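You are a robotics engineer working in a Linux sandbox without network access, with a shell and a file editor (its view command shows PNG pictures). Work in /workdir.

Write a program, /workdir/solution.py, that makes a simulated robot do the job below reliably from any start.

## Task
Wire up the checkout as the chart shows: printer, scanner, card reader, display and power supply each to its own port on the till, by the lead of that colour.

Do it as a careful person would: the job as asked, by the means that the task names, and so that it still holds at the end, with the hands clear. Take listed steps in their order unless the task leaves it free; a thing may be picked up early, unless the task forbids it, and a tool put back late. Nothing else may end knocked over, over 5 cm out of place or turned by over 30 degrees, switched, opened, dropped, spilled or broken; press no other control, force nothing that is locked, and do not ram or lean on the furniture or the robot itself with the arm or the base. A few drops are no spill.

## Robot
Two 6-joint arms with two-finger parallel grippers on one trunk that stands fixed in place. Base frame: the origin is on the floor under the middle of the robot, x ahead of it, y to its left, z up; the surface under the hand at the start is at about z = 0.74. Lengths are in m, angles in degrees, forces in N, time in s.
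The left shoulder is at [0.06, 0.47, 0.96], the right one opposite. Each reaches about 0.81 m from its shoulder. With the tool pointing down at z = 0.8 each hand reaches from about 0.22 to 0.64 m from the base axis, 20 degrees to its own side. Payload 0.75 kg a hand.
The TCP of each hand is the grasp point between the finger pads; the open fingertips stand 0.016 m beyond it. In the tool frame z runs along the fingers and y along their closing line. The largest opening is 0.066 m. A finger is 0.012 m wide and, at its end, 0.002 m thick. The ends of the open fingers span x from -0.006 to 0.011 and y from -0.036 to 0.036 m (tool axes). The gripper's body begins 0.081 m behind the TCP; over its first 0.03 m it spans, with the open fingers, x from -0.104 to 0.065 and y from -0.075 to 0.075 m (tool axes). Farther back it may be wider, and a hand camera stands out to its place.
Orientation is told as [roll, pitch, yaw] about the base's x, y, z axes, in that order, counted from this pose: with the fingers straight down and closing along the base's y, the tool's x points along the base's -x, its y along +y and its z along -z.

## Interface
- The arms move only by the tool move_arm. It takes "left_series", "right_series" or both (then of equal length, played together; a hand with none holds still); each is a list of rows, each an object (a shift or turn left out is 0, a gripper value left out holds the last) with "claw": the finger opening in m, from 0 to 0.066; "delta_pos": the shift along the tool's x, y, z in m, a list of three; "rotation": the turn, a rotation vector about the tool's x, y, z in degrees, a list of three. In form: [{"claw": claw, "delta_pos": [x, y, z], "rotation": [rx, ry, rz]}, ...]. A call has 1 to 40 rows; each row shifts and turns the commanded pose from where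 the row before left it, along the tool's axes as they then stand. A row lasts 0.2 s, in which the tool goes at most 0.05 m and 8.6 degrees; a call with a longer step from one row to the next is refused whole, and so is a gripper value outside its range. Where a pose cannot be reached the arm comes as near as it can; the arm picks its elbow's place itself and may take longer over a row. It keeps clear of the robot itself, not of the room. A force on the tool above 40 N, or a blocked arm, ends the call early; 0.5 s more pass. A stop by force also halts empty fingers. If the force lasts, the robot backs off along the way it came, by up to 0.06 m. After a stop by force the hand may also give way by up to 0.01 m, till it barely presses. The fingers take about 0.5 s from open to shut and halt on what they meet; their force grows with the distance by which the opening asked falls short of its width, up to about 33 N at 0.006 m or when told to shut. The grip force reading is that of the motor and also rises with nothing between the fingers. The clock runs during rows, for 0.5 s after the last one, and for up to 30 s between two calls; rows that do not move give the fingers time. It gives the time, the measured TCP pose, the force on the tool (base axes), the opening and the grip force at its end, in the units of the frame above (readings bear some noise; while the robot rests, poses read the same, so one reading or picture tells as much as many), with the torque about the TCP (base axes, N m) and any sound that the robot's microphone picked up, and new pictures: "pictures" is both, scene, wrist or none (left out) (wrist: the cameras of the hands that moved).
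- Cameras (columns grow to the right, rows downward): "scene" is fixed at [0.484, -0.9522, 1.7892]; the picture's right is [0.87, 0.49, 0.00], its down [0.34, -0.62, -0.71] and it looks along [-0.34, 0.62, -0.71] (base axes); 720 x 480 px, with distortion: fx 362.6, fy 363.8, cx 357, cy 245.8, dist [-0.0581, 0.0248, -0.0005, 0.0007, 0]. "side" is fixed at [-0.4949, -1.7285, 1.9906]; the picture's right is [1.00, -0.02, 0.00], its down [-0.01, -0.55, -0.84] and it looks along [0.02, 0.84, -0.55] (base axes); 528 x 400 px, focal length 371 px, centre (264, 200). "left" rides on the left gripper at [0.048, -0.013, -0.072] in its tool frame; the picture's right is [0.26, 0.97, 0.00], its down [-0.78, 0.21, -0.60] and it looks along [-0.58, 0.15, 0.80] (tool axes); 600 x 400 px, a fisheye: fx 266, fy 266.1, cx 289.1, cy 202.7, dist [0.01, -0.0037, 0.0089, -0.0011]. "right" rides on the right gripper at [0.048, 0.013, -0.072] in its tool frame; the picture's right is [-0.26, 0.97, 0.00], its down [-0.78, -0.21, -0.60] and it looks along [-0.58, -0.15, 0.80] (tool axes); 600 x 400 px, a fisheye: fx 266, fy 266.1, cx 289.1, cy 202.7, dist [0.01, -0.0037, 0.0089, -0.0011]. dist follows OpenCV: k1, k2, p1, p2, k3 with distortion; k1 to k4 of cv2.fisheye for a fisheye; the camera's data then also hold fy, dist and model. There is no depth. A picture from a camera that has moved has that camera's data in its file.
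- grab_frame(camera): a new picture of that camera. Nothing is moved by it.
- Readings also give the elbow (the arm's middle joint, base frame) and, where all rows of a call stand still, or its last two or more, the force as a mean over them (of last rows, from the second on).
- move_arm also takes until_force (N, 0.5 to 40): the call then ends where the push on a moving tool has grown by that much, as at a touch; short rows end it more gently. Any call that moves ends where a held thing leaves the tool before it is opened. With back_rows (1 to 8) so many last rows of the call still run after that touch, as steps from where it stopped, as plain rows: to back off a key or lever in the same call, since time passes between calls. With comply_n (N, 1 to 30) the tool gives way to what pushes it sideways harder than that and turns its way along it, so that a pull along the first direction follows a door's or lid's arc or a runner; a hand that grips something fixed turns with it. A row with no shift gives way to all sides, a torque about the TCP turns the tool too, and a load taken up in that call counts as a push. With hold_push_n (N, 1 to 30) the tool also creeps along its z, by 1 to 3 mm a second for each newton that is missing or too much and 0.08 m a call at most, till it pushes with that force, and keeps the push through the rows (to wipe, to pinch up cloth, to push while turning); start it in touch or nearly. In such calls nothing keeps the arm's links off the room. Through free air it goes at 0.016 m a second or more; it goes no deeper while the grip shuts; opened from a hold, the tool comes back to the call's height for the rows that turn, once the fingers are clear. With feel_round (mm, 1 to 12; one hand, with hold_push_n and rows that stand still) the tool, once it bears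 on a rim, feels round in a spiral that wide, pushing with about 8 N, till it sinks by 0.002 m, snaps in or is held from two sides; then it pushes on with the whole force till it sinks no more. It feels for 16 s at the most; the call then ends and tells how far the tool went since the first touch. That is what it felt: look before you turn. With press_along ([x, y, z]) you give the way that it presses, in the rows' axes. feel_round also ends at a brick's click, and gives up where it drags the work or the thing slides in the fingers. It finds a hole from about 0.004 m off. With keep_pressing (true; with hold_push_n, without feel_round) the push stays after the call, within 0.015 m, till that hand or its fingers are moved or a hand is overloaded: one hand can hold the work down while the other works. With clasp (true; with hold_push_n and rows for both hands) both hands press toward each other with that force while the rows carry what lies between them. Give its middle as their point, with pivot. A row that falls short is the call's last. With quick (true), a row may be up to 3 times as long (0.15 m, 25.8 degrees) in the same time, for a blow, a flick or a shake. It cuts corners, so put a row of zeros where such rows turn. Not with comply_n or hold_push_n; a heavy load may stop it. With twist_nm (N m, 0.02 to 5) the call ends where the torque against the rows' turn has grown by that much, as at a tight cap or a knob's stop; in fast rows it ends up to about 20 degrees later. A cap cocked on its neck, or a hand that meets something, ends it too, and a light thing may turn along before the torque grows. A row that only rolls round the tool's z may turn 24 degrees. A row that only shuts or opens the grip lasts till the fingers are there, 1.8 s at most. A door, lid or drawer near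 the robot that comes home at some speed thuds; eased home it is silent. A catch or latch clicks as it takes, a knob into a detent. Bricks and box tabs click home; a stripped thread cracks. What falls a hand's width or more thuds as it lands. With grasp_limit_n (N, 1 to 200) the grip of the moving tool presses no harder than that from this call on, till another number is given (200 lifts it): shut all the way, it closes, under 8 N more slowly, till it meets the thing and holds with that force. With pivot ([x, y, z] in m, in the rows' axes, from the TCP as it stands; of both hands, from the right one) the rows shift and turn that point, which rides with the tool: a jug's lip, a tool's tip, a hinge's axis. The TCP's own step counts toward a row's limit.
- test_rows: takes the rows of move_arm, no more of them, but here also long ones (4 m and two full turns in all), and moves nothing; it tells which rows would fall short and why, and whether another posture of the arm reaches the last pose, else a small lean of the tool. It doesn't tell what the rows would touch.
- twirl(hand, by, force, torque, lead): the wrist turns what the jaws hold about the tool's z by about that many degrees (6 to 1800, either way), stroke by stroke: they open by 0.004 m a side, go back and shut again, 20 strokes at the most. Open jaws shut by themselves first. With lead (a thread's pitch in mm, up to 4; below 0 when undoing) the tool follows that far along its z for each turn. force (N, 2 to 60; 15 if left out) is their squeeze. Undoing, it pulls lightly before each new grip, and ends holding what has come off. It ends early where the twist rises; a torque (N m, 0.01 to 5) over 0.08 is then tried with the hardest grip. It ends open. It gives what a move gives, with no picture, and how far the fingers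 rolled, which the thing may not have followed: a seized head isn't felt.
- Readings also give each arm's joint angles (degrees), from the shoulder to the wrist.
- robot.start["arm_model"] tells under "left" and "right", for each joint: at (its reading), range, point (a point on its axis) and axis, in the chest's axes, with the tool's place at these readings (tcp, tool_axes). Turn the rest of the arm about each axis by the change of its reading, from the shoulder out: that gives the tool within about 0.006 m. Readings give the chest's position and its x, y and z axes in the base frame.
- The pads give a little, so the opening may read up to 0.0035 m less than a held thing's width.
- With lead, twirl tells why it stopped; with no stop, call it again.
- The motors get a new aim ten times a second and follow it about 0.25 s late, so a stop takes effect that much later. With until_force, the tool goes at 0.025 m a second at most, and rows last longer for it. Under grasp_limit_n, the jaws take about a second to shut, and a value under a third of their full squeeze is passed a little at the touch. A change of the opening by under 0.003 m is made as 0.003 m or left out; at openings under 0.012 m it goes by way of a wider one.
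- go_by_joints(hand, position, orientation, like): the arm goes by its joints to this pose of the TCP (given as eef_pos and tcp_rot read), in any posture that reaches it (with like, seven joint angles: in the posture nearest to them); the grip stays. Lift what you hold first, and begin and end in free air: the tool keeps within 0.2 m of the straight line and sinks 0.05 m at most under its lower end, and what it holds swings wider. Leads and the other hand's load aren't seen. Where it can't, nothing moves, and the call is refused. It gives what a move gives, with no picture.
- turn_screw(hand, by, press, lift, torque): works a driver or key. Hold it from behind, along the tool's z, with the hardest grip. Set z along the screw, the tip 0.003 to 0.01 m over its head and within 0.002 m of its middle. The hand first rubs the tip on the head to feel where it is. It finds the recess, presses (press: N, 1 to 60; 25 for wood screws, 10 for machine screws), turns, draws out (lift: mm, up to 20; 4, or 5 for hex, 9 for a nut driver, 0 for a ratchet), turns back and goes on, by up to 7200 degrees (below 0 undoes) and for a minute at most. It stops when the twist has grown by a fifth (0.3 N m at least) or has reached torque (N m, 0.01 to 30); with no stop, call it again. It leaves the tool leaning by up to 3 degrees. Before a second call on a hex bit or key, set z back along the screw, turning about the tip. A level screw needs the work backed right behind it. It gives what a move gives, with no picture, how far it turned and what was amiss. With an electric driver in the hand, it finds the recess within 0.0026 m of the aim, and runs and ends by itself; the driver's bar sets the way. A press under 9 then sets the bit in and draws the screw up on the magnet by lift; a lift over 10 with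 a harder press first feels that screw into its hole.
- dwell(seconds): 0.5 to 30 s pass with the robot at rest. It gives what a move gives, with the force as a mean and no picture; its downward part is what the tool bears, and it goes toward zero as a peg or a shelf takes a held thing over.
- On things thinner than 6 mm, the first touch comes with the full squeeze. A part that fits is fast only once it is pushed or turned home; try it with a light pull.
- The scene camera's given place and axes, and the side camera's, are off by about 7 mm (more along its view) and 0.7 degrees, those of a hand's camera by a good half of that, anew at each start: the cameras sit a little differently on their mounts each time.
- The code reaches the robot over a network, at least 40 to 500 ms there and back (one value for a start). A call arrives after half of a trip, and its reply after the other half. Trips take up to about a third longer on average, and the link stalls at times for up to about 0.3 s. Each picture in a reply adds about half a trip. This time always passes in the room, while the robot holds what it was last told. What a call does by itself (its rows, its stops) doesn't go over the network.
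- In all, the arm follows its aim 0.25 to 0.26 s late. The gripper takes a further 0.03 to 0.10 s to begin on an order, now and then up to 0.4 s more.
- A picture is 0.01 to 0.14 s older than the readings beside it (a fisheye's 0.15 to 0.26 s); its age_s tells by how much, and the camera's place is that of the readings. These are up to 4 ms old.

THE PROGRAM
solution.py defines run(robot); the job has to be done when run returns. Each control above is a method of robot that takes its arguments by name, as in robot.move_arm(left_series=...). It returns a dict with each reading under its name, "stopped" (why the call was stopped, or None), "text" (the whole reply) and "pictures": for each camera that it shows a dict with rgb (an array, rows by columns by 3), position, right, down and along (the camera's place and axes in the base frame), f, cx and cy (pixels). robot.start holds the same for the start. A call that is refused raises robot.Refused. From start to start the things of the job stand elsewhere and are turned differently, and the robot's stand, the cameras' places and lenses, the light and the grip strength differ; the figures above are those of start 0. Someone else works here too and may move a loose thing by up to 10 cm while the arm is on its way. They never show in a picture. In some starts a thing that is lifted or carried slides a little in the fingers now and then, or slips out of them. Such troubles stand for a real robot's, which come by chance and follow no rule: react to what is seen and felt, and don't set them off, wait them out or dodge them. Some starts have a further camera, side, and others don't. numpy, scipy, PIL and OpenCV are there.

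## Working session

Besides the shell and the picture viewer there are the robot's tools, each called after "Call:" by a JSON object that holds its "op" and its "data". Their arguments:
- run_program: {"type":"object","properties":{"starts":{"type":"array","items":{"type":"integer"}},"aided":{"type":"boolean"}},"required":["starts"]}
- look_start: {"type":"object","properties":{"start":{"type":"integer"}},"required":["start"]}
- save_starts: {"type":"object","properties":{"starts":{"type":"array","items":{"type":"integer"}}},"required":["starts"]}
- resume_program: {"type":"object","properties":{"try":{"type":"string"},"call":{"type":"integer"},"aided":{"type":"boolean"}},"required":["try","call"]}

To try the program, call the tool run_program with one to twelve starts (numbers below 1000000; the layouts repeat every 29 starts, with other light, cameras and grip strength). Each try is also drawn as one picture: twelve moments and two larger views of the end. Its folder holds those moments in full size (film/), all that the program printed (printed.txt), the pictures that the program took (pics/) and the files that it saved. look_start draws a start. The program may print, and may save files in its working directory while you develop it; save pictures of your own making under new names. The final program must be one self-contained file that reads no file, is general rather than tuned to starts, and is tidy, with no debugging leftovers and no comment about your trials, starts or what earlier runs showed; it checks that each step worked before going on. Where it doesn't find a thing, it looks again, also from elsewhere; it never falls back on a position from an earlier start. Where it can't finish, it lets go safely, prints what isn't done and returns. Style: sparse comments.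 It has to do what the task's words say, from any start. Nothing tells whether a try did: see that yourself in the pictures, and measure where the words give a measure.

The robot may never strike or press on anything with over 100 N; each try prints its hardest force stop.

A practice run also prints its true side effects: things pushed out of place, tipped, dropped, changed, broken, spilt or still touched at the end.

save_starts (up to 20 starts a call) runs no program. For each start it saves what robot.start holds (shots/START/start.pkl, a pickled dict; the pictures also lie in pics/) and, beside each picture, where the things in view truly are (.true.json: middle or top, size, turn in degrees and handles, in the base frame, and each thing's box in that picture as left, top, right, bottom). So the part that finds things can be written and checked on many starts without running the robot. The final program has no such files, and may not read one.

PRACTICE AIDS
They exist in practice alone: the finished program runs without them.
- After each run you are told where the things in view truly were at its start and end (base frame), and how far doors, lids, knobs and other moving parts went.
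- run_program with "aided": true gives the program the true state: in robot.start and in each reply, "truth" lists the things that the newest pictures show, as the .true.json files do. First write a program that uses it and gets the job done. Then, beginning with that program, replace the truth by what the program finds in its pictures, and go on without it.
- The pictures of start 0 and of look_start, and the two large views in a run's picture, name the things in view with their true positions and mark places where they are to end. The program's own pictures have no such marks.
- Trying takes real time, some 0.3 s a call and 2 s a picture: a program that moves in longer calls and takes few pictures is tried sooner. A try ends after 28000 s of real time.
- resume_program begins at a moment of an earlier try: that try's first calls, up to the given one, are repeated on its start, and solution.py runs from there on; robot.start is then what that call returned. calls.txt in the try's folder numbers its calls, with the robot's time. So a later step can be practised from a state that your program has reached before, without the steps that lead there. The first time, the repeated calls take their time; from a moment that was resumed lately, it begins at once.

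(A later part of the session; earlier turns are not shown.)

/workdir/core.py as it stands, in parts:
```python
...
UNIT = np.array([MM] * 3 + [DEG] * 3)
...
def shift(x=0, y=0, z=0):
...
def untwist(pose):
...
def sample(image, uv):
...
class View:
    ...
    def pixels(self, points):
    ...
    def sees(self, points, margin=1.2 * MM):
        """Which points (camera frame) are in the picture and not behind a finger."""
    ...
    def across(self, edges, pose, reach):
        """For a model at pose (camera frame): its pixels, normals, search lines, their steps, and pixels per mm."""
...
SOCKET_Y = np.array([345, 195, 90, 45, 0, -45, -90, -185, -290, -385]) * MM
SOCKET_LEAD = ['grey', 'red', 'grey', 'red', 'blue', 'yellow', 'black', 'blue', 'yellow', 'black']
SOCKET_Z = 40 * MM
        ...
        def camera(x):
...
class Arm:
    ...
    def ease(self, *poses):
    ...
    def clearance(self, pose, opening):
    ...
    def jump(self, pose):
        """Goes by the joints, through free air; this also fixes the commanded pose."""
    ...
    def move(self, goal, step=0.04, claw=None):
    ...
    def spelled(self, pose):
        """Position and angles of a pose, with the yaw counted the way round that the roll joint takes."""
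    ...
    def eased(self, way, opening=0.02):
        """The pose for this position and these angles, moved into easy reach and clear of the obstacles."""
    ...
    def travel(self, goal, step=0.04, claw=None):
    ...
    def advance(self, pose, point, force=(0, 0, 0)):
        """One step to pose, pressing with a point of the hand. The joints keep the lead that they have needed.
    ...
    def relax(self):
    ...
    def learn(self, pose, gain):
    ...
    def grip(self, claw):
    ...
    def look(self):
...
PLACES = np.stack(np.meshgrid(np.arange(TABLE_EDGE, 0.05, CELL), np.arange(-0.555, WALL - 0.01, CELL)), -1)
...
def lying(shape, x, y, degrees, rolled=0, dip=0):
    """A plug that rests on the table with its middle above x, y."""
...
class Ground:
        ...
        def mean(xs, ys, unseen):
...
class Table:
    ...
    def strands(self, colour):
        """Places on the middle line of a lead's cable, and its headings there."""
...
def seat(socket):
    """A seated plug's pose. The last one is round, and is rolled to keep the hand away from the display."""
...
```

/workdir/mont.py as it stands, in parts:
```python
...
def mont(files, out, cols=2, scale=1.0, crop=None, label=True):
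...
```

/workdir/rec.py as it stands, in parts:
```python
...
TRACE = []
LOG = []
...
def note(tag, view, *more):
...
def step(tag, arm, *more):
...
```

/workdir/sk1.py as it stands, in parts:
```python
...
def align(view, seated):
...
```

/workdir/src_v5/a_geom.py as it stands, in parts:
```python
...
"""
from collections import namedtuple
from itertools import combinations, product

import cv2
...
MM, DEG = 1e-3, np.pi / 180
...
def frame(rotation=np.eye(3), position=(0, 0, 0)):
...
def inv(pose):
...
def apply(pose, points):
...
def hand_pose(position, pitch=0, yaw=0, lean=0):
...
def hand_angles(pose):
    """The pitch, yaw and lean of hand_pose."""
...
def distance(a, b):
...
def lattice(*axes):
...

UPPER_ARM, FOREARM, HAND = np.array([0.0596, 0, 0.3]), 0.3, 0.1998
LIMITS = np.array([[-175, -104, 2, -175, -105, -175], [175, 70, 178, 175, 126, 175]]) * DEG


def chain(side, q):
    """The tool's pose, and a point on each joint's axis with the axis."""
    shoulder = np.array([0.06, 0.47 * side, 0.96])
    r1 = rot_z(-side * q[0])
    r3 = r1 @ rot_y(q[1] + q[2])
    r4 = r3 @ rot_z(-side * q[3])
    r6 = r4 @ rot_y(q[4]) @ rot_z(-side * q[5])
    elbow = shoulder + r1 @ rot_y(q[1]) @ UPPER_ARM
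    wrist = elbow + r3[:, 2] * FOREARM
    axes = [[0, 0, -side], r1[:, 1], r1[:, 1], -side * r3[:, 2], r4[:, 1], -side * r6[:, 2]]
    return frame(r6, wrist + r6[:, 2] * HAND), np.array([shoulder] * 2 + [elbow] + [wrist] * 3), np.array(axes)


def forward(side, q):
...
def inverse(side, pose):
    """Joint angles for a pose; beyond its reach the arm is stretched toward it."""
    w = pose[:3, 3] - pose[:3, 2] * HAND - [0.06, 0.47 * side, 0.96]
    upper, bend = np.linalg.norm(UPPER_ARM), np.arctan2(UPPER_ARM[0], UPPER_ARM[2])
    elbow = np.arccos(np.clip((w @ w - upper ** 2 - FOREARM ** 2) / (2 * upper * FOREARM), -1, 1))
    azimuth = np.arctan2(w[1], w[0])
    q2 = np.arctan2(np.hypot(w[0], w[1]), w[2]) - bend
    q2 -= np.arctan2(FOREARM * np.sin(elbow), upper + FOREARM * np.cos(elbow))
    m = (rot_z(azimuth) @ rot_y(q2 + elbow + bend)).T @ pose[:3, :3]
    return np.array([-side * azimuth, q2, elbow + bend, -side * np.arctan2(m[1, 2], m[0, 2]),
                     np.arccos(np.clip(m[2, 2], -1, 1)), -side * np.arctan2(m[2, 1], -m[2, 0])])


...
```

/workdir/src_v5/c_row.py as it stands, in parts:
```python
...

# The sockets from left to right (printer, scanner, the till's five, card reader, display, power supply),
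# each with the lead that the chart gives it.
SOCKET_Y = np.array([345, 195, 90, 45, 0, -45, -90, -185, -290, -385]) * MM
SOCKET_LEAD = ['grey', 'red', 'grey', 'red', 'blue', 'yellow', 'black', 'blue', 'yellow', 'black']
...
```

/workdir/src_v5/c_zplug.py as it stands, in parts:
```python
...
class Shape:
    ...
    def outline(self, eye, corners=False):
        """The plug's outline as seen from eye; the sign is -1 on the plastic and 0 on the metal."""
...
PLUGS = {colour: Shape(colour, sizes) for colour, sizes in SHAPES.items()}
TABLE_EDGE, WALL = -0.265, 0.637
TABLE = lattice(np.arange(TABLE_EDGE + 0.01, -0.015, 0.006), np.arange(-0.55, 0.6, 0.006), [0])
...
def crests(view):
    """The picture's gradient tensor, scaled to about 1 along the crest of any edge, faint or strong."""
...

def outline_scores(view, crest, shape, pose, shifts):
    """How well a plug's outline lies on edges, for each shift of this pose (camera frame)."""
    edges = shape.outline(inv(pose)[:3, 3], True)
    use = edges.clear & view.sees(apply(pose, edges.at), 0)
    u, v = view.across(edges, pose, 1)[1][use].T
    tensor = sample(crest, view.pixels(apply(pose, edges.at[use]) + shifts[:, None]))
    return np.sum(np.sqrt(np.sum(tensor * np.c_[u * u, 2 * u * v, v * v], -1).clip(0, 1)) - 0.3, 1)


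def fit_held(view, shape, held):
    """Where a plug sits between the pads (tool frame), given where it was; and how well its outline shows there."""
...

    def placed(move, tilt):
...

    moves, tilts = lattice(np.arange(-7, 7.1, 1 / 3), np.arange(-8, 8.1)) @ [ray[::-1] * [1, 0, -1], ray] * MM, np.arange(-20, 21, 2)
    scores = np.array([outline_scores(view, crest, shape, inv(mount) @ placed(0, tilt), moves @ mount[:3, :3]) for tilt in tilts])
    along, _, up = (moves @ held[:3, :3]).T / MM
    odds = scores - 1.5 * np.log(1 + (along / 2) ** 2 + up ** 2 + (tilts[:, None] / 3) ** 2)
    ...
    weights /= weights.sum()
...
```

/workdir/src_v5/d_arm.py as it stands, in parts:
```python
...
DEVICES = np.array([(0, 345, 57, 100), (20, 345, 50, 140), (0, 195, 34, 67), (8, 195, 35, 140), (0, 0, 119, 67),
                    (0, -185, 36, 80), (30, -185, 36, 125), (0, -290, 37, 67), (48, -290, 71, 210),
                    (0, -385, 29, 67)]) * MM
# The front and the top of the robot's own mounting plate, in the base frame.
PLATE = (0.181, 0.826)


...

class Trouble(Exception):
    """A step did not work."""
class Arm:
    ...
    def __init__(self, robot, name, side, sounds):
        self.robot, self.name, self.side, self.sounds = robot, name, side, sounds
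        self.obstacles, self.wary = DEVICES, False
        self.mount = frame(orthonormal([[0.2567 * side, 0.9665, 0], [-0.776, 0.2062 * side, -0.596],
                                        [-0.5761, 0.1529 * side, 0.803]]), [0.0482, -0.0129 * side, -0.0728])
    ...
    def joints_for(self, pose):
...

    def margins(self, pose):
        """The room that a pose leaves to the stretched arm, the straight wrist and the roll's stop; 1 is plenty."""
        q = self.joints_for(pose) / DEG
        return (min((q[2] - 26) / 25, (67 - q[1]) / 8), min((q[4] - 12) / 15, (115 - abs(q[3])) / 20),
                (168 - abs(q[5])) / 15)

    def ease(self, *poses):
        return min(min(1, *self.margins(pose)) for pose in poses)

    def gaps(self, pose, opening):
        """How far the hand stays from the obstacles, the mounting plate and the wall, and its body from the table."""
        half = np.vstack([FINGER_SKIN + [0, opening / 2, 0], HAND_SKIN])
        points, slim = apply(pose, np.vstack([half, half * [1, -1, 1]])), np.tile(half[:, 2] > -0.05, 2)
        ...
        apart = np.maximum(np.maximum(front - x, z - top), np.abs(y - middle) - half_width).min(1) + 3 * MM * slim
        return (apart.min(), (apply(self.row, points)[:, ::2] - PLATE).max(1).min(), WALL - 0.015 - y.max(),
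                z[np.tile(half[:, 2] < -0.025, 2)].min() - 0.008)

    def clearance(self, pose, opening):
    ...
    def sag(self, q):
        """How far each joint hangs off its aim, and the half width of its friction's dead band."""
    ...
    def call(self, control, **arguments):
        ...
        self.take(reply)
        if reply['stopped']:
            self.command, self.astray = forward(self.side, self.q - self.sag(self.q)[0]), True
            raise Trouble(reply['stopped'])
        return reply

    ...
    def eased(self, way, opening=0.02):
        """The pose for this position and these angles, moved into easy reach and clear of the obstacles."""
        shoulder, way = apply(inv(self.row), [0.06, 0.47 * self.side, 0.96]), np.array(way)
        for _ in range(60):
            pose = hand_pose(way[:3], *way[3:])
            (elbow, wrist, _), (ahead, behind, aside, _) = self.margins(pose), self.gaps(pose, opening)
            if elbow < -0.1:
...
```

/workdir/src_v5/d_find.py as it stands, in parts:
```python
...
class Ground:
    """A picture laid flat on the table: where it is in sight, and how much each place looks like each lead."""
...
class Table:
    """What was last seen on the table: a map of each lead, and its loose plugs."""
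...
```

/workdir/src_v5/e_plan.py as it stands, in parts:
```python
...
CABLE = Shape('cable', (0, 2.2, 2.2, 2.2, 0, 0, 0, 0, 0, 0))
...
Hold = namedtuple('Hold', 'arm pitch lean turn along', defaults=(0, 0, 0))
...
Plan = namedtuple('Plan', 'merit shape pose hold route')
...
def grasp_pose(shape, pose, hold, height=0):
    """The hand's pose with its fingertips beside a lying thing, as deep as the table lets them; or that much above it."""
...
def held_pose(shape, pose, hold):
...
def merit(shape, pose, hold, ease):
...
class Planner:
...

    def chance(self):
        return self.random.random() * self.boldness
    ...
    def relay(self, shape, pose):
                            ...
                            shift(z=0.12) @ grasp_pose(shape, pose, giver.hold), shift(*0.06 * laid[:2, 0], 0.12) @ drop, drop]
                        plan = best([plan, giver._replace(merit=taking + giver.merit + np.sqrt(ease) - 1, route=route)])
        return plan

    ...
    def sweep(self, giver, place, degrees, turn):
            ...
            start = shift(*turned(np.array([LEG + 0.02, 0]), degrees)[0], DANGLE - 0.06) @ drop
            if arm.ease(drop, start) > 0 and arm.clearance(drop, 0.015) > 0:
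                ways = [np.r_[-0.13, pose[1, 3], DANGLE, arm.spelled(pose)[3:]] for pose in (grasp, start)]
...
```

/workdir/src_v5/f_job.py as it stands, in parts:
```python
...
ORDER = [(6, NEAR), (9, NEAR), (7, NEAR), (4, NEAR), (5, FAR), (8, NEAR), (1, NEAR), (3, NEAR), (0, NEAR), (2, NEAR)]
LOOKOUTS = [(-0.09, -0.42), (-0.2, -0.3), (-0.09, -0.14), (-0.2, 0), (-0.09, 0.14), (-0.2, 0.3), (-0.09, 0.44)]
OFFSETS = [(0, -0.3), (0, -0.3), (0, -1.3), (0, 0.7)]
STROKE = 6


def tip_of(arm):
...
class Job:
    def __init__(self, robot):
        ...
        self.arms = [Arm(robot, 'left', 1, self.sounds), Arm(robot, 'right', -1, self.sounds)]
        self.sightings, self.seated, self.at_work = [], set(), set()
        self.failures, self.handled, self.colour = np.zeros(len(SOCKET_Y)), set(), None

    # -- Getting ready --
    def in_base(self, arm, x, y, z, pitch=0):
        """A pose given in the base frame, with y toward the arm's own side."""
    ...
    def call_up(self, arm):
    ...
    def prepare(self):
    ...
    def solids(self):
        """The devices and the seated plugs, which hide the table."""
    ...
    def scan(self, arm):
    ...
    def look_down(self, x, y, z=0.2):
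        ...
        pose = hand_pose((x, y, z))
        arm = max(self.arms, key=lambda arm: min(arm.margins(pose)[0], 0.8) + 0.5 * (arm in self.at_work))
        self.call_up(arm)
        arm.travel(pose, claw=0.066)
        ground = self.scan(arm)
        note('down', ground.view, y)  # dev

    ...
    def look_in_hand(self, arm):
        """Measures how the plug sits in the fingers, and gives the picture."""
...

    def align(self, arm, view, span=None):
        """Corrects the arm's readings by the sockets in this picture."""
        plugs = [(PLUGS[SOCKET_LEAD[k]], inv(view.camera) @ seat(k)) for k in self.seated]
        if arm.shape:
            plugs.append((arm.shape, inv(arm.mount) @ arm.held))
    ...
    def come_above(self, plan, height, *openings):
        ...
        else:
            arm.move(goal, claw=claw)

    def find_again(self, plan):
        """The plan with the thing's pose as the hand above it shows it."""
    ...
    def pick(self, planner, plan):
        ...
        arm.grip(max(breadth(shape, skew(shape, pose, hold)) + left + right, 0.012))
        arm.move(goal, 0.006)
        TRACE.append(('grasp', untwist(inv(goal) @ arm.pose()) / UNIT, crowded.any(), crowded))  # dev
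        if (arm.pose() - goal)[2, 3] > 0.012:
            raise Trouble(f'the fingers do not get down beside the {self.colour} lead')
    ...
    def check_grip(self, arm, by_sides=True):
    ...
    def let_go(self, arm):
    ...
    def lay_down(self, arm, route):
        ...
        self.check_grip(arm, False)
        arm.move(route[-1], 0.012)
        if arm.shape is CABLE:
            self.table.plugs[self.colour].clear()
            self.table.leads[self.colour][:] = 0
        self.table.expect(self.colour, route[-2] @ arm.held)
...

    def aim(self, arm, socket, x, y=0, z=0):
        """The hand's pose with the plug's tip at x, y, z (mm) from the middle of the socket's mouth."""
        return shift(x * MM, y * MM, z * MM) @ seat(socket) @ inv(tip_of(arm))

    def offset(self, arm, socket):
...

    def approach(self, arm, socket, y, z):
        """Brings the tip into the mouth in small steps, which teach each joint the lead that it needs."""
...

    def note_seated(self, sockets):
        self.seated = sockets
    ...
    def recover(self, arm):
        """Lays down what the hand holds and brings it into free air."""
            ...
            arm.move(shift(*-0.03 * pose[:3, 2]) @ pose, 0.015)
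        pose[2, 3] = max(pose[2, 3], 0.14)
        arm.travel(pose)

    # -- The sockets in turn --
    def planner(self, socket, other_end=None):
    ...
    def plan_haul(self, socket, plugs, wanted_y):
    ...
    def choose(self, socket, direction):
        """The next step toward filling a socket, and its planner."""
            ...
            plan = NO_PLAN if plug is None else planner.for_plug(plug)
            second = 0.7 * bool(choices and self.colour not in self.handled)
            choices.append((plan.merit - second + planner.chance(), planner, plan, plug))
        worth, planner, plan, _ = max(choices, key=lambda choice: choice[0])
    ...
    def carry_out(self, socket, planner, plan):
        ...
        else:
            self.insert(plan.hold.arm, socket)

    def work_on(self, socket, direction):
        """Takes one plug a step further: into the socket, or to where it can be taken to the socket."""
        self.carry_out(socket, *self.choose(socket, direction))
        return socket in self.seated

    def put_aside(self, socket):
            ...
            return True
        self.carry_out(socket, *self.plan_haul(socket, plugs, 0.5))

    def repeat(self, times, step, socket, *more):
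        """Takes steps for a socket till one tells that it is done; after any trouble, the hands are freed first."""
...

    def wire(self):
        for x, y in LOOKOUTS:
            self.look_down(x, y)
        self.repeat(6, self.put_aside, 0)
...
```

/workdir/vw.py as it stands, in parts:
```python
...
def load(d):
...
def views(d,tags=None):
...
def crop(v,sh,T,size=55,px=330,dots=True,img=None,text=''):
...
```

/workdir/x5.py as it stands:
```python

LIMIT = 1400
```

View /workdir/v/a.png

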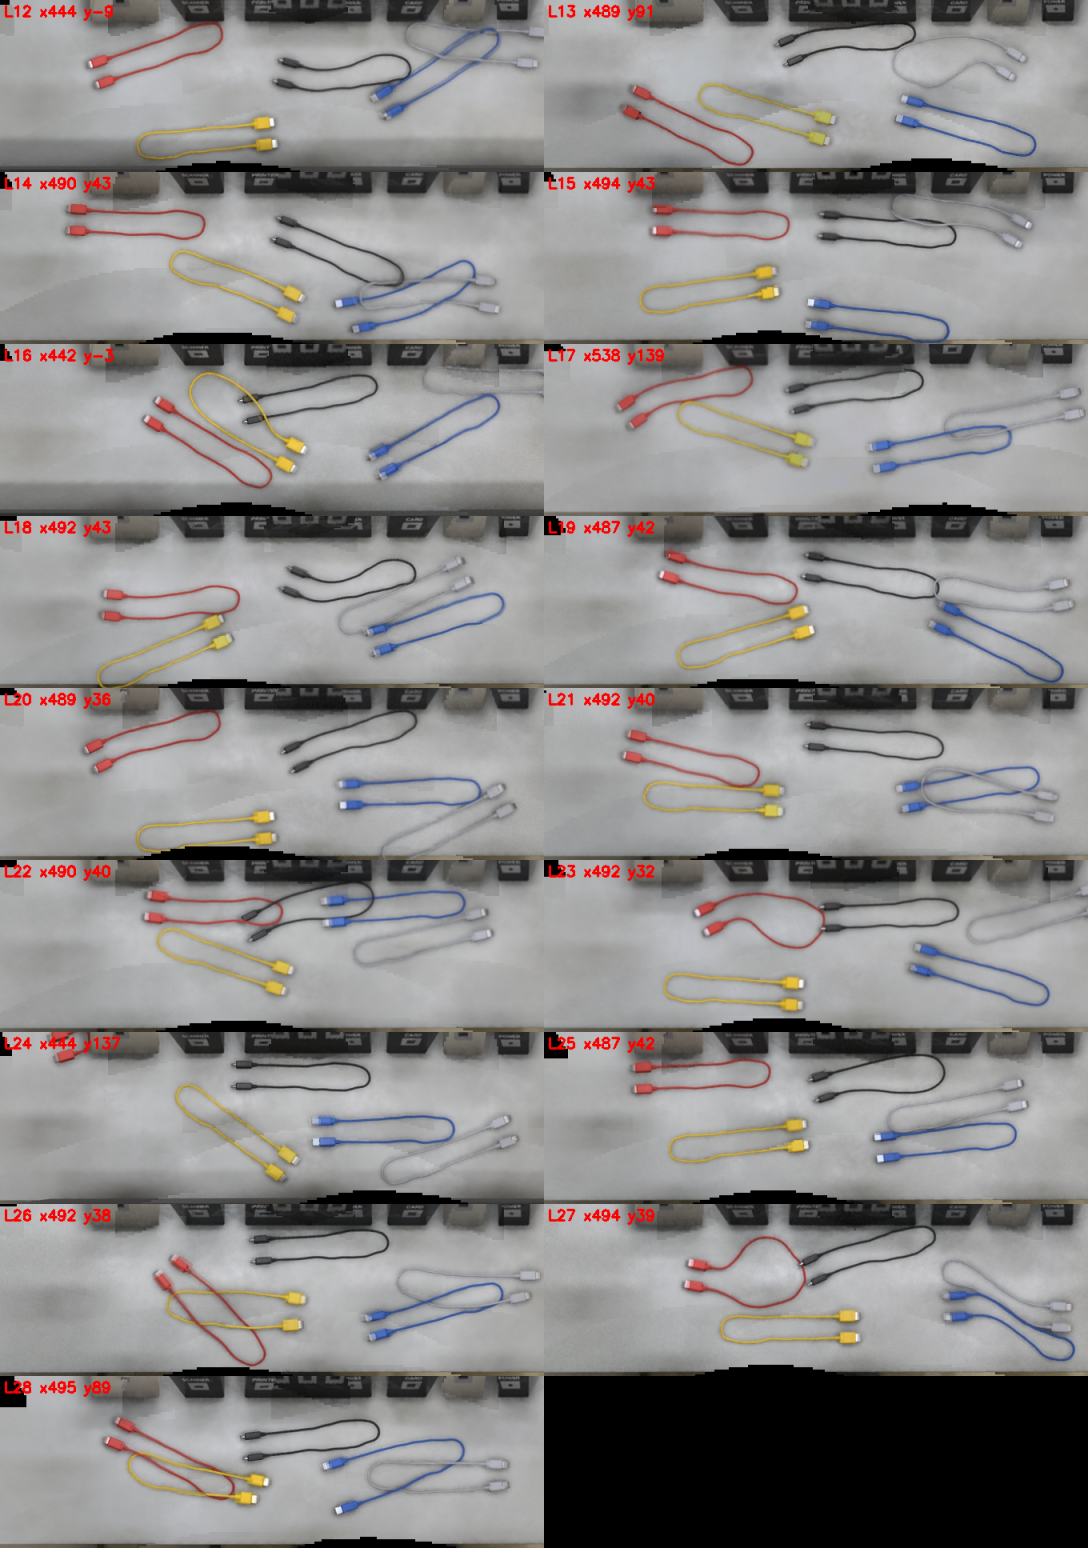

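```bash
cd /workdir && cp -r src src_v6 2>/dev/null; python - <<'EOF'
import re
def sub(f,a,b):
    s=open(f).read(); assert s.count(a)==1,(f,a,s.count(a)); open(f,'w').write(s.replace(a,b))
f='src/d_arm.py'
sub(f,'''# The front and the top of the robot's own mounting plate, in the base frame.
PLATE = (0.181, 0.826)
''','''# The robot itself, in the base frame: the front and top of its mounting plate, the radius and top of an arm's foot.
PLATE, FOOT = (0.181, 0.83), (0.11, 0.93)
''')
sub(f,'''        return min(min(1, *self.margins(pose)) for pose in poses)

    def gaps(self, pose, opening):
        """How far the hand stays from the obstacles, the mounting plate and the wall, and its body from the table."""
''','''        """The least of these rooms; none if the roll joint would have to go round from one pose to another."""
        joints = np.array([self.joints_for(pose) for pose in poses])
        return min(1, np.min([margins(q) for q in joints]), np.pi - np.ptp(joints[:, 5]))

    def gaps(self, pose, opening):
        """How far the hand stays from the obstacles, the robot and the wall, and its body from the table."""
''')
sub(f,'''    def margins(self, pose):
        """The room that a pose leaves to the stretched arm, the straight wrist and the roll's stop; 1 is plenty."""
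        q = self.joints_for(pose) / DEG
        return (min((q[2] - 26) / 25, (67 - q[1]) / 8), min((q[4] - 12) / 15, (115 - abs(q[3])) / 20),
                (168 - abs(q[5])) / 15)

''','')
sub(f,'''class Trouble(Exception):''','''def margins(joints):
    """The room that is left to the stretched arm, the straight wrist and the roll's stop; 1 is plenty."""
    q = joints / DEG
    return min((q[2] - 26) / 25, (67 - q[1]) / 8), min((q[4] - 12) / 15, (115 - abs(q[3])) / 20), (168 - abs(q[5])) / 15


class Trouble(Exception):''')
sub(f,'''        """The least of these rooms; none if the roll joint would have to go round from one pose to another."""''',
 '''        """The least margin of these poses; none if the roll joint would have to go round between them."""''')
sub(f,'''        return (apart.min(), (apply(self.row, points)[:, ::2] - PLATE).max(1).min(), WALL - 0.015 - y.max(),
                z[np.tile(half[:, 2] < -0.025, 2)].min() - 0.008)
''','''        in_base = apply(self.row, points)
        about_foot = np.c_[np.linalg.norm((in_base - self.shoulder)[:, :2], axis=1), in_base[:, 2]]
        behind = min((in_base[:, ::2] - PLATE).max(1).min(), (about_foot - FOOT).max(1).min())
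        return apart.min(), behind, WALL - 0.015 - y.max(), z[np.tile(half[:, 2] < -0.025, 2)].min() - 0.008
''')
sub(f,'''        self.obstacles, self.wary = DEVICES, False
''','''        self.shoulder, self.obstacles, self.wary = SHOULDER * [1, side, 1], DEVICES, False
''')
sub(f,'''apply(inv(self.row), [0.06, 0.47 * self.side, 0.96])''','''apply(inv(self.row), self.shoulder)''')
sub(f,'''self.margins(pose), self.gaps(pose, opening)''','''margins(self.joints_for(pose)), self.gaps(pose, opening)''')
sub(f,'''        if reply['stopped']:
            self.command, self.astray = forward(self.side, self.q - self.sag(self.q)[0]), True
            raise Trouble(reply['stopped'])
''','''        if reply['stopped'] or 'out of reach' in reply['text']:
            self.command, self.astray = forward(self.side, self.q - self.sag(self.q)[0]), True
            raise Trouble(reply['stopped'] or f'a place is out of the {self.name} hand\\'s reach')
''')
f='src/a_geom.py'
sub(f,'''UPPER_ARM, FOREARM, HAND = np.array([0.0596, 0, 0.3]), 0.3, 0.1998
LIMITS = np.array([[-175, -104, 2, -175, -105, -175], [175, 70, 178, 175, 126, 175]]) * DEG
''','''SHOULDER, UPPER_ARM, FOREARM, HAND = np.array([0.06, 0.47, 0.96]), np.array([0.0596, 0, 0.3]), 0.3, 0.1998
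''')
sub(f,'''    shoulder = np.array([0.06, 0.47 * side, 0.96])''','''    shoulder = SHOULDER * [1, side, 1]''')
sub(f,'''- [0.06, 0.47 * side, 0.96]''','''- SHOULDER * [1, side, 1]''')
f='src/c_zplug.py'
sub(f,'''def outline_scores(view, crest, shape, pose, shifts):
    """How well a plug's outline lies on edges, for each shift of this pose (camera frame)."""
    edges = shape.outline(inv(pose)[:3, 3], True)
    use = edges.clear & view.sees(apply(pose, edges.at), 0)
    u, v = view.across(edges, pose, 1)[1][use].T
    tensor = sample(crest, view.pixels(apply(pose, edges.at[use]) + shifts[:, None]))
    return np.sum(np.sqrt(np.sum(tensor * np.c_[u * u, 2 * u * v, v * v], -1).clip(0, 1)) - 0.3, 1)
''','''def on_edges(view, crest, shape, pose, shifts, nose=True):
    """How well each point of a plug's outline (columns) lies on an edge, for each shift of this pose (camera frame)."""
    edges = shape.outline(inv(pose)[:3, 3], True)
    use = edges.clear & view.sees(apply(pose, edges.at), 0) & (nose | (edges.sign < 0))
    u, v = view.across(edges, pose, 1)[1].T
    tensor = sample(crest, view.pixels(apply(pose, edges.at) + shifts[:, None]))
    return np.sqrt(np.sum(tensor * np.c_[u * u, 2 * u * v, v * v], -1).clip(0, 1))[:, use]
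''')
sub(f,'''    scores = np.array([outline_scores(view, crest, shape, inv(mount) @ placed(0, tilt), moves @ mount[:3, :3]) for tilt in tilts])
''','''    scores = np.array([np.sum(on_edges(view, crest, shape, inv(mount) @ placed(0, tilt), moves @ mount[:3, :3]) - 0.3, 1)
                       for tilt in tilts])
''')
open(f,'a').write('''

def fit_in_socket(view, socket):
    """How far (mm) a plug in this socket stands out from where it is home, and how well its outline shows."""
    shape, crest, best = PLUGS[SOCKET_LEAD[socket]], crests(view), (0, 0)
    moves = lattice(np.arange(-9, 1.1, 0.5), (-0.5, 0, 0.5), [0]) * MM
    for angles in lattice((0, -2, 2, -5, 5, -9, 9), (0, -3, -7, -12), range(-30, 60, 15) if shape.round else [0]):
        pose = frame(Rotation.from_euler('ZYX', angles, degrees=True).as_matrix(), (0, SOCKET_Y[socket], SOCKET_Z))
        points = on_edges(view, crest, shape, inv(view.camera) @ pose, moves @ view.camera[:3, :3], False)
        scores = points.sum(1) / max(points.shape[1], 40)
        best = max(best, (scores.max(), -moves[scores.argmax(), 0] / MM))
    return best[::-1]


def hole_contrast(view, socket):
    """How much darker a socket's middle is than the plate below it; a plug hides both."""
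    hole, plate = (sample(view.grey, view.pixels(apply(inv(view.camera), [lattice([0], SOCKET_Y[socket] + np.array(
        [-1, 0, 1]) * MM, [SOCKET_Z + z * MM])]))).mean() for z in (0, -7))
    return (plate - hole) / (plate + hole)
''')
EOF
grep -n "LIMITS\|margins" src/*.py; sed -i 's/min(arm.margins(pose)\[0\], 0.8)/min(margins(arm.joints_for(pose))[0], 0.8)/' src/f_job.py; ./build.sh x5.py rec.py
cat > sk3.py <<'EOF'
from sk1 import *
R={}
for d in sorted(glob.glob('runs/01[5-8]*')):
    try: vs=list(views(d,['check']))
    except Exception as e: continue
    for v in vs:
        m=align(v,v.seated); y=(v.camera@inv(v.arm.mount))[1,3]
        for k in range(10):
            if abs(SOCKET_Y[k]-y)<0.035:
                R.setdefault((SOCKET_LEAD[k],k in v.seated),[]).append((*fit_in_socket(v,k),hole_contrast(v,k),m[0]/m[1],int(d.split('start')[1]),k))
np.set_printoptions(precision=2,suppress=True,linewidth=200)
for key in sorted(R):
    a=np.array(R[key]); print(key,len(a),'gap',np.sort(a[:,0])[[0,-2,-1]],'score',np.sort(a[:,1])[[0,1,-2,-1]],'hole',np.sort(a[:,2])[[0,1,-2,-1]],'met',a[:,3].min().round(2),a[a[:,1].argmin() if key[1] else a[:,1].argmax(),4:])
EOF
time python sk3.py
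```

```text
src/d_arm.py:26:def margins(joints):
src/d_arm.py:70:        return min(1, np.min([margins(q) for q in joints]), np.pi - np.ptp(joints[:, 5]))
src/d_arm.py:172:            (elbow, wrist, _), (ahead, behind, aside, _) = margins(self.joints_for(pose)), self.gaps(pose, opening)
src/f_job.py:107:        arm = max(self.arms, key=lambda arm: min(arm.margins(pose)[0], 0.8) + 0.5 * (arm in self.at_work))
('black', False) 21 gap [1.5 3.  3.5] score [0.24 0.24 0.29 0.3 ] hole [0.33 0.36 0.53 0.66] met 0.98 [74.  6.]
('black', True) 27 gap [-1.   1.5  8. ] score [0.45 0.46 0.6  0.66] hole [-0.14 -0.14  0.1   0.11] met 0.96 [92.  6.]
('blue', False) 13 gap [0.5 0.5 1. ] score [0.3  0.3  0.34 0.34] hole [0.37 0.38 0.42 0.42] met 0.99 [79.  7.]
('blue', True) 11 gap [-0.   0.5  1. ] score [0.71 0.71 0.74 0.75] hole [0.01 0.03 0.05 0.06] met 0.99 [93.  7.]
('grey', False) 13 gap [-0.5  1.   1. ] score [0.25 0.27 0.3  0.3 ] hole [0.39 0.41 0.6  0.64] met 0.96 [79.  0.]
('grey', True) 11 gap [-0.5  0.5  0.5] score [0.68 0.69 0.74 0.75] hole [0.04 0.04 0.06 0.06] met 0.97 [93.  0.]
('red', False) 26 gap [-0.  1.  1.] score [0.25 0.25 0.3  0.3 ] hole [0.31 0.36 0.46 0.93] met 0.97 [70.  1.]
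('red', True) 22 gap [-1.   0.5  0.5] score [0.74 0.75 0.79 0.79] hole [0.02 0.02 0.09 0.1 ] met 0.91 [102.   1.]
('yellow', False) 13 gap [1.  8.5 9. ] score [0.23 0.23 0.27 0.27] hole [0.33 0.34 0.47 0.64] met 0.99 [69.  5.]
('yellow', True) 11 gap [-0.   0.5  1.5] score [0.77 0.78 0.81 0.82] hole [0.03 0.04 0.07 0.08] met 0.96 [93.  5.]
real	0m49.461s
user	0m46.601s
sys	0m2.312s
```

```bash
cd /workdir && cat > sk4.py <<'EOF'
from sk1 import *
ims=[]
for d in sorted(glob.glob('runs/01[7-8]*')):
    for v in views(d,['check']):
        y=(v.camera@inv(v.arm.mount))[1,3]
        for k in (6,9):
            if abs(SOCKET_Y[k]-y)<0.035 and k in v.seated:
                align(v,v.seated); g,s=fit_in_socket(v,k)
                ims.append((-g,crop(v,PLUGS['black'],inv(v.camera)@shift(-g*MM)@seat(k),size=40,px=260,text=f'{g:.1f} {s:.2f}',dots=False)))
ims.sort(key=lambda t:t[0]); mont([i for _,i in ims[:6]],'v/a.png',6)
EOF
python sk4.py
```

```text
(no output)
```

View /workdir/v/a.png

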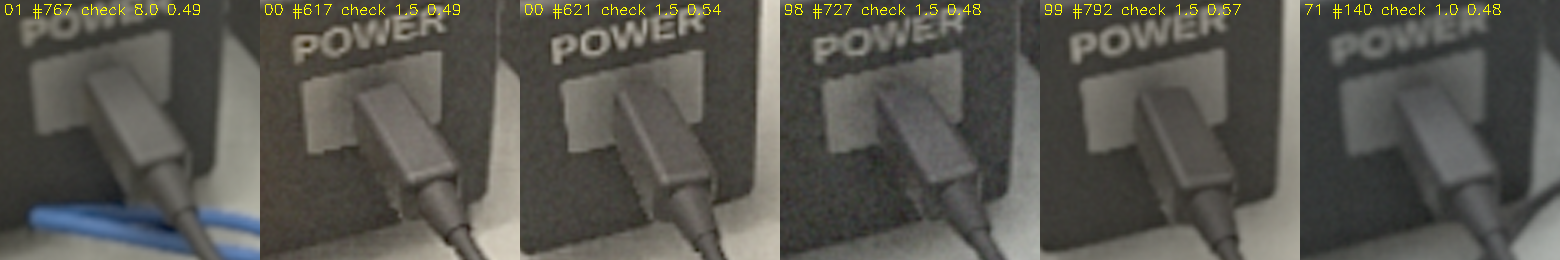

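```bash
cd /workdir && python - <<'EOF'
def sub(f,a,b):
    s=open(f).read(); assert s.count(a)==1,(f,a,s.count(a)); open(f,'w').write(s.replace(a,b))
def between_(f,a,b,new):
    s=open(f).read(); i=s.index(a); j=s.index(b,i); open(f,'w').write(s[:i]+new+s[j:])
f='src/f_job.py'
sub(f,'OFFSETS = [(0, -0.3), (0, -0.3), (0, -1.3), (0, 0.7)]\nSTROKE = 6\n',
'''# The heights (mm) to aim a plug at in turn, the pushes (N), and the length (mm) over which a plug fits tightly.
HEIGHTS, PUSHES, STROKE = (0.2, 1, -0.6, 0.2), (2, 4, 6, 9, 12, 15, 18, 21, 24, 27, 30, 32, 32, 32), 6
''')
sub(f,'self.sightings, self.seated, self.at_work = [], set(), set()','self.sightings, self.seated, self.entered, self.at_work = [], set(), set(), set()')
sub(f,'''        arm.travel(pose, claw=0.066)
        ground = self.scan(arm)
''','''        arm.travel(arm.eased(arm.spelled(pose), 0.066), claw=0.066)
        ground = self.scan(arm)
''')
sub(f,'''    def align(self, arm, view, span=None):
        """Corrects the arm's readings by the sockets in this picture."""
        plugs = [(PLUGS[SOCKET_LEAD[k]], inv(view.camera) @ seat(k)) for k in self.seated]
''','''    def look_in_socket(self, arm, socket):
        """How deep (mm) a plug's tip is in a socket; None if it is empty."""
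        self.call_up(arm)
        arm.trim = np.eye(4)
        arm.travel(arm.eased(arm.spelled(hand_pose((-0.06, SOCKET_Y[socket], 0.11), -25)), 0.066), claw=0.066)
        view = arm.look()
        self.align(arm, view, (6, 6, 6))
        gap, showing = fit_in_socket(view, socket)
        note('check', view, socket, gap, showing, hole_contrast(view, socket))  # dev
        return PLUGS[SOCKET_LEAD[socket]].nose / MM - gap if showing - hole_contrast(view, socket) > 0.18 else None

    def align(self, arm, view, span=None):
        """Corrects the arm's readings by the sockets in this picture."""
        plugs = [(PLUGS[SOCKET_LEAD[k]], inv(view.camera) @ seat(k)) for k in self.seated | self.entered]
''')
sub(f,'''        else:
            arm.move(goal, claw=claw)
''','''        else:
            if arm.clearance(goal, arm.opening) < 0.01:
                arm.grip(claw)
            arm.move(goal, claw=claw)
''')
sub(f,'''        if (arm.pose() - goal)[2, 3] > 0.012:''','''        if (arm.pose() - goal)[2, 3] > (0.008 if shape is CABLE else 0.0055):''')
sub(f,'''        arm.move(route[-1], 0.012)
''','''        arm.move(route[-1], 0.012)
        if distance(arm.pose(), route[-1]) > 0.02:
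            raise Trouble(f'the {self.colour} lead does not get to its place')
''')
between_(f,'    def approach(self, arm, socket, y, z):','    def note_seated(','''    def strayed(self, arm, socket):
        """How far (mm) the hand has left the way that the plug can take in the socket."""
        depth, y, z = self.offset(arm, socket)
        return np.linalg.norm([max(depth - arm.shape.nose / MM, 0), y, z])

    def approach(self, arm, socket, z):
        """Brings the tip into the mouth in small steps, which teach each joint the lead that it needs."""
        way = arm.joints_for(self.aim(arm, socket, 0)) - arm.joints_for(self.aim(arm, socket, -10))
        arm.lead = arm.sag(arm.q)[1] * np.clip(way / (0.2 * DEG), -1, 1)
        for allowed in (0.9, 1.1, np.inf):
            arm.move(self.aim(arm, socket, -22, z), 0.006)
            for x in (-18, -15, -12, -9, -6, -3):
                arm.advance(self.aim(arm, socket, x, z), tip_of(arm))
                miss = np.hypot(*self.offset(arm, socket)[1:] - [0, z])
                arm.learn(self.aim(arm, socket, x, z), 0.5 * (x > -18))
                step('a', arm, self.offset(arm, socket))  # dev
                if x == -9 and allowed < 1:
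                    self.align(arm, self.look_in_hand(arm))
            if miss < allowed:
                break
        self.entered.add(socket)
        for x in (-1, 1, 3):
            arm.advance(self.aim(arm, socket, x, z), tip_of(arm))
            step('e', arm, self.offset(arm, socket))  # dev

    def press(self, arm, socket, z, patient):
        """Pushes ever harder while keeping the hand in line, and gives up at a jam. Tells whether the plug snapped home."""
        tight, side, depths = arm.shape.nose / MM - STROKE, np.zeros(2), {}
        heard = len(self.sounds)
        with suppress(Trouble):
            for force in PUSHES:
                depth, *off = self.offset(arm, socket) - [0, 0, z]
                depths[force] = depth
                missed = force > 15 and depth < tight - 1.2
                jammed = force > 21 and depth < min(tight + 1.3, depths[12] + 1) and not patient
                if missed or jammed or self.strayed(arm, socket) > 4 or 'snap' in self.sounds[heard:]:
                    break
                if force > 9:
                    side = np.clip(side - 0.7 * np.array(off), -5, 5)
                used = arm.advance(self.aim(arm, socket, depth + 0.5, z), tip_of(arm), np.r_[force, side])
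                step('p', arm, self.offset(arm, socket), used, 0, self.sounds[heard:])  # dev
        arm.relax()
        return 'snap' in self.sounds[heard:]

    def withdraw(self, arm, socket):
        """Draws the plug out of the mouth with a moderate pull. Tells whether it came."""
        for force in range(0, 19, 3):
            depth = self.offset(arm, socket)[0]
            if depth < -0.5:
                return True
            arm.advance(self.aim(arm, socket, depth - 3), tip_of(arm), (-force, 0, 0))
            step('w', arm, self.offset(arm, socket))  # dev
        arm.relax()
        return False

    def take_in_socket(self, arm, socket, depth, pitch):
        """Takes a fresh hold on a plug that sticks in its socket."""
        shape = PLUGS[self.colour]
        depth = np.clip(depth, shape.nose / MM - STROKE, shape.nose / MM)
        arm.grip(2 * shape.half_width + 0.01)
        arm.shape, arm.held = shape, held_pose(shape, lying(shape, 0, 0, 0), Hold(arm, pitch, along=-2 * MM))
        arm.move(self.aim(arm, socket, depth - 6), 0.006)
        arm.move(self.aim(arm, socket, depth), 0.002)
        arm.grip(0)
        self.check_grip(arm)
        self.align(arm, self.look_in_hand(arm))

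    def push_home(self, arm, socket, z, patient):
        """Seats the plug and lets it go, or else draws it out again. Tells whether it is seated."""
        for _ in range(3):
            if self.press(arm, socket, z, patient):
                TRACE.append(('seated', socket))  # dev
                self.note_seated(self.seated | {socket})
                self.let_go(arm)
                return True
            note('stuck', arm.look(), arm.shape.colour, arm.held)  # dev
            slid = self.strayed(arm, socket) > 6
            if self.withdraw(arm, socket):
                if slid:
                    raise Trouble(f'the {self.colour} plug has shifted in the fingers')
                return False
            self.take_in_socket(arm, socket, self.offset(arm, socket)[0], hand_angles(arm.pose())[0])
            z, patient = 0, True
        self.let_go(arm)
        raise Trouble(f'the {self.colour} plug sticks halfway')

    def insert(self, arm, socket):
        for attempt, z in enumerate(HEIGHTS):
            arm.move(self.aim(arm, socket, -90), 0.02)
            if arm.astray:
                arm.jump(self.aim(arm, socket, -90))
            self.check_grip(arm)
            self.look_in_hand(arm)
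            home = self.aim(arm, socket, arm.shape.nose / MM)
            if arm.ease(home) < -0.4 or arm.clearance(home, 0.02) < -1 * MM:
                raise Trouble(f'the {self.colour} plug has shifted in the fingers')
            arm.move(self.aim(arm, socket, -28), 0.015)
            view = arm.look()
            note('row', view)  # dev
            self.entered.discard(socket)
            self.align(arm, view, (6, 6, 6))
            self.approach(arm, socket, z)
            if self.push_home(arm, socket, z, attempt > 1):
                return
        raise Trouble(f'the {self.colour} plug does not go in')

''')
sub(f,'''    def aim(self, arm, socket, x, y=0, z=0):
        """The hand's pose with the plug's tip at x, y, z (mm) from the middle of the socket's mouth."""
        return shift(x * MM, y * MM, z * MM) @ seat(socket) @ inv(tip_of(arm))
''','''    def aim(self, arm, socket, x, z=0):
        """The hand's pose with the plug's tip at x and z (mm) from the middle of the socket's mouth."""
        return shift(x * MM, 0, z * MM) @ seat(socket) @ inv(tip_of(arm))
''')
sub(f,'''        else:
            self.insert(plan.hold.arm, socket)
''','''        else:
            plan.hold.arm.travel(self.aim(plan.hold.arm, socket, -90, 20), 0.025)
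            self.insert(plan.hold.arm, socket)
''')
sub(f,'''        self.carry_out(socket, *self.choose(socket, direction))
        return socket in self.seated
''','''        if socket in self.entered and (hold := self.planner(socket).best_taker()):
            depth = self.look_in_socket(hold.arm, socket)
            if depth is None:
                self.entered.remove(socket)
            else:
                self.take_in_socket(hold.arm, socket, depth, hold.pitch)
                if not self.push_home(hold.arm, socket, 0, True):
                    self.insert(hold.arm, socket)
        if socket not in self.seated:
            self.carry_out(socket, *self.choose(socket, direction))
        return socket in self.seated

    def review(self, socket):
        """A seated plug counts as loose again if it is gone, or stands out after one was heard to pop."""
        depth = self.look_in_socket(self.arms[int(SOCKET_Y[socket] < 0)], socket)
        if depth is None or 'pop' in self.sounds and depth < PLUGS[self.colour].nose / MM - 4:
            self.note_seated(self.seated - {socket})
            TRACE.append(('info', 'unseated', socket))  # dev
        return True
''')
sub(f,'''            second = 0.7 * bool(choices and self.colour not in self.handled)
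''','''            second = bool(choices and self.colour not in self.handled) and (2.2 if plugs[0][0, 3] < BRINK else 0.7)
''')
sub(f,'''        pose[2, 3] = max(pose[2, 3], 0.14)
        arm.travel(pose)
''','''        pose[2, 3] = max(pose[2, 3], 0.14)
        arm.travel(arm.eased(arm.spelled(pose), arm.opening))
''')
s=open(f).read(); i=s.index('    def repeat(self')
open(f,'w').write(s[:i]+'''    def repeat(self, times, step, *arguments):
        """Takes a step till it tells that it is done; after any trouble, the hands are freed first."""
        for _ in range(times):
            if LOG[-1][2]['time_s'] > LIMIT and step in (self.work_on, self.put_aside): return  # dev
            try:
                if step(*arguments) is not False:
                    return
            except Trouble as trouble:
                TRACE.append(('trouble', 0, str(trouble)))  # dev
                self.failures[self.socket] += 1
                self.free_hands()

    def turn_to(self, socket):
        self.socket, self.colour = socket, SOCKET_LEAD[socket]

    def free_hands(self):
        for arm in self.at_work:
            for _ in range(3):
                with suppress(Trouble):
                    self.recover(arm)
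                    break

    def order(self):
        """The sockets in turn. If the first lead touches the second near the table's edge, it must not push that over."""
        first, second = (cv2.blur(self.table.leads[SOCKET_LEAD[ORDER[k][0]]], (3, 3)) > 0.5 for k in (0, 2))
        touching = cv2.dilate(first.astype(np.uint8), np.ones((19, 19))) & second & (PLACES[..., 0] < BRINK + 0.03)
        return ORDER[2:4] + ORDER[:2] + ORDER[4:] if touching.sum() > 10 else ORDER

    def wire(self):
        self.turn_to(0)
        for x, y in LOOKOUTS:
            self.repeat(2, self.look_down, x, y)
        self.repeat(6, self.put_aside, 0)
        self.failures[:] = 0
        self.handled.clear()
        for x, y in LOOKOUTS[::-1]:
            self.repeat(2, self.look_down, x, y)
        order = self.order()
        TRACE.append(('info', 'order', order[0][0]))  # dev
        for times in (6, 4, 4, 4):
            for socket, direction in order:
                self.turn_to(socket)
                self.repeat(times * (socket not in self.seated), self.work_on, socket, direction)
            for socket in sorted(self.seated):
                self.turn_to(socket)
                self.repeat(2, self.review, socket)
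            if len(self.seated) == len(SOCKET_Y):
                break


def run(robot):
    job = Job(robot)
    try:
        job.prepare()
        job.wire()
    except Trouble as trouble:
        print(f'Stopped: {trouble}.')
        job.free_hands()
    for x, y in LOOKOUTS:  # dev
        job.repeat(1, job.look_down, x, y)  # dev
    for arm in job.arms:
        job.repeat(3, job.park, arm)
    for socket in sorted(set(range(len(SOCKET_Y))) - job.seated):
        print(f'Not done: the {SOCKET_LEAD[socket]} lead is not plugged into the {SOCKET_NAME[socket]}.')
''')
sub(f,'''        self.carry_out(socket, *self.plan_haul(socket, plugs, 0.5))
''','''        self.carry_out(socket, *self.plan_haul(socket, plugs, 0.5))
        return False
''')
sub(f,'self.failures, self.handled, self.colour = np.zeros(len(SOCKET_Y)), set(), None\n','self.failures, self.handled = np.zeros(len(SOCKET_Y)), set()\n        self.turn_to(0)\n')
sub(f,'''    def wire(self):
        self.turn_to(0)
''','''    def wire(self):
''')
sub('src/a_geom.py','from collections import namedtuple\n','from collections import namedtuple\nfrom contextlib import suppress\n')
sub('src/c_row.py','''# The sockets from left to right (printer, scanner, the till's five, card reader, display, power supply),
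# each with the lead that the chart gives it.
''','''# The sockets from left to right, each with the lead that the chart gives it.
SOCKET_NAME = ['printer', 'scanner'] + ['till'] * 5 + ['card reader', 'display', 'power supply']
''')
sub('src/c_zplug.py','TABLE_EDGE, WALL = -0.265, 0.637','TABLE_EDGE, BRINK, WALL = -0.265, -0.205, 0.637')
f='src/e_plan.py'
sub(f,'''    def chance(self):''','''    def best_taker(self):
        flat = lying(self.shape, 0, 0, 0)
        return best(Plan(merit(self.shape, flat, hold, ease), self.shape, flat, hold, None) for hold, ease in self.takers).hold

    def chance(self):''')
sub(f,'''                        plan = best([plan, giver._replace(merit=taking + giver.merit + np.sqrt(ease) - 1, route=route)])
''','''                        if hold.arm.ease(*route[-2:]) > 0:
                            plan = best([plan, giver._replace(merit=taking + giver.merit + np.sqrt(ease) - 1, route=route)])
''')
sub(f,'arm.ease(drop, start) > 0 and arm.clearance(drop, 0.015) > 0:','arm.ease(drop, start) > 0 and min(arm.clearance(pose, 0.015) for pose in (drop, start)) > 0:')
EOF
./build.sh x5.py rec.py; sed -n '/def let_go/,/def aim/p' src/f_job.py; grep -n "trim" src/*.py
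```

```text
    def let_go(self, arm):
        arm.grip(min(arm.opening + 0.01, 0.066))
        pose = arm.pose()
        arm.shape, arm.trim = None, np.eye(4)
        arm.move(shift(*-0.015 * pose[:3, 2]) @ shift(z=0.045) @ arm.pose(), 0.015)

    def lay_down(self, arm, route):
        for pose in route[:-1]:
            arm.travel(pose, 0.02)
            if arm.shape is CABLE: note('haul', arm.look())  # dev
        self.check_grip(arm, False)
        arm.move(route[-1], 0.012)
        if distance(arm.pose(), route[-1]) > 0.02:
            raise Trouble(f'the {self.colour} lead does not get to its place')
        if arm.shape is CABLE:
            self.table.plugs[self.colour].clear()
            self.table.leads[self.colour][:] = 0
        self.table.expect(self.colour, route[-2] @ arm.held)
        self.let_go(arm)

    def aim(self, arm, socket, x, z=0):
src/d_arm.py:45:        self.zeros, self.flange, self.trim = np.zeros(6), np.eye(4), np.eye(4)
src/d_arm.py:62:        return inv(self.row) @ self.corrected(self.q, self.reading, self.zeros) @ self.flange @ self.trim
src/d_arm.py:65:        return inverse(self.side, self.row @ pose @ inv(self.flange @ self.trim)) - self.zeros
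src/d_arm.py:253:        arm.row, (arm.zeros, arm.flange), arm.trim = row, parts[arm], np.eye(4)
src/f_job.py:150:        arm.trim = np.eye(4)
src/f_job.py:171:            arm.trim = arm.trim @ arm.mount @ inv(view.camera) @ camera @ inv(arm.mount)
src/f_job.py:273:        arm.shape, arm.trim = None, np.eye(4)
```

```bash
cd /workdir && cat > ed.py <<'EOF'
def sub(f,a,b):
    s=open(f).read(); assert s.count(a)==1,(f,a,s.count(a)); open(f,'w').write(s.replace(a,b))
def span(f,a,b,new):
    s=open(f).read(); i=s.index(a); j=s.index(b,i); open(f,'w').write(s[:i]+new+s[j:])
JOB,ARM,PLAN,FIND,PLUG='src/f_job.py','src/d_arm.py','src/e_plan.py','src/d_find.py','src/c_zplug.py'
EOF
python - <<'EOF'
from ed import *
f=JOB
sub(f,'''        arm.trim = np.eye(4)
        arm.travel(arm.eased(arm.spelled(hand_pose((-0.06''','''        arm.travel(arm.eased(arm.spelled(hand_pose((-0.06''')
sub(f,'''        gap, showing = fit_in_socket(view, socket)
''','''        arm.trim = np.eye(4)
        gap, showing = fit_in_socket(view, socket)
''')
sub(f,'for k in self.seated | self.entered]','for k in self.seated]')
sub(f,'            self.entered.discard(socket)\n','')
span(f,'''        arm.move(goal, 0.006)
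        TRACE.append(('grasp''','''        arm.grip(0)
        arm.shape, arm.held = shape, held_pose(shape, pose, hold)''','''        for stage in [aside @ grasp_pose(shape, pose, hold, 0.005)] * int(crowded.any()) + [goal]:
            arm.move(stage, 0.006)
            TRACE.append(('grasp', untwist(inv(stage) @ arm.pose()) / UNIT, crowded.any(), crowded))  # dev
            if (arm.pose() - stage)[2, 3] > (0.008 if shape is CABLE and stage is goal else 0.005):
                raise Trouble(f'the fingers do not get down beside the {self.colour} lead')
''')
EOF
./build.sh x5.py rec.py
cat > od.py <<'EOF'
from vw import *
import glob,os
seen={}
for d in sorted(glob.glob('runs/01[4-8]*'))[::-1]:
    s=int(d.split('start')[-1])
    if s%29 not in seen and os.path.exists(d+'/trace.pkl'): seen[s%29]=d
for l in sorted(seen):
    d=seen[l]; L,T=load(d); idx=[t[3] for t in T if t[:2]==('view','down')][:7]
    job=Job.__new__(Job); job.seated=set(); job.table=Table()
    for v in views(d,['down']):
        if v.i in idx:
            g=Ground(v,job.solids())
            for c in PLUGS: job.table.leads[c][g.rows]+=g.seen*(g.leads[c]-job.table.leads[c][g.rows])
    print(l,job.order()[0][0],end='; ')
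EOF
python od.py
```

```text
0 6; 1 7; 2 6; 3 6; 4 6; 5 6; 6 6; 7 6; 8 7; 9 6; 10 6; 11 6; 12 6; 13 6; 14 7; 15 7; 16 7; 17 6; 18 7; 19 6; 20 6; 21 6; 22 6; 23 6; 24 6; 25 6; 26 6; 27 7; 28 6; 
```

```bash
cd /workdir && python - <<'EOF'
s=open('od.py').read()
s=s.replace("    print(l,job.order()[0][0],end='; ')","""    P=job.table.strands('black')[0]; P=P[P[:,0]<-.175]; B=job.table.strands('blue')[0]
    near=(np.linalg.norm(P[:,None]-B,axis=-1).min(1)<.03).sum() if len(P) else 0
    first, second = (cv2.blur(job.table.leads[c], (3, 3)) > 0.5 for c in ('black','blue'))
    t=cv2.dilate(first.astype(np.uint8), np.ones((19, 19))) & second & (PLACES[..., 0] < BRINK + 0.03)
    print(l,len(P),near,t.sum(),(PLACES[t>0].mean(0)*1000).round() if t.sum() else '',end='; ')""")
open('od.py','w').write(s)
EOF
python od.py
```

```text
0 33 0 0 ; 1 0 0 56 [-203. -125.]; 2 0 0 0 ; 3 0 0 0 ; 4 0 0 0 ; 5 0 0 0 ; 6 0 0 0 ; 7 0 0 0 ; 8 154 126 591 [-206.  -70.]; 9 0 0 0 ; 10 0 0 0 ; 11 0 0 0 ; 12 0 0 0 ; 13 1 1 0 ; 14 0 0 97 [-194. -154.]; 15 1 1 100 [-224.   71.]; 16 0 0 26 [-200. -145.]; 17 0 0 0 ; 18 0 0 19 [-211. -134.]; 19 0 0 8 [-177. -163.]; 20 0 0 0 ; 21 0 0 0 ; 22 0 0 0 ; 23 0 0 0 ; 24 0 0 0 ; 25 0 0 0 ; 26 0 0 10 [-204. -126.]; 27 35 35 167 [-202. -369.]; 28 0 0 0 ; 
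```

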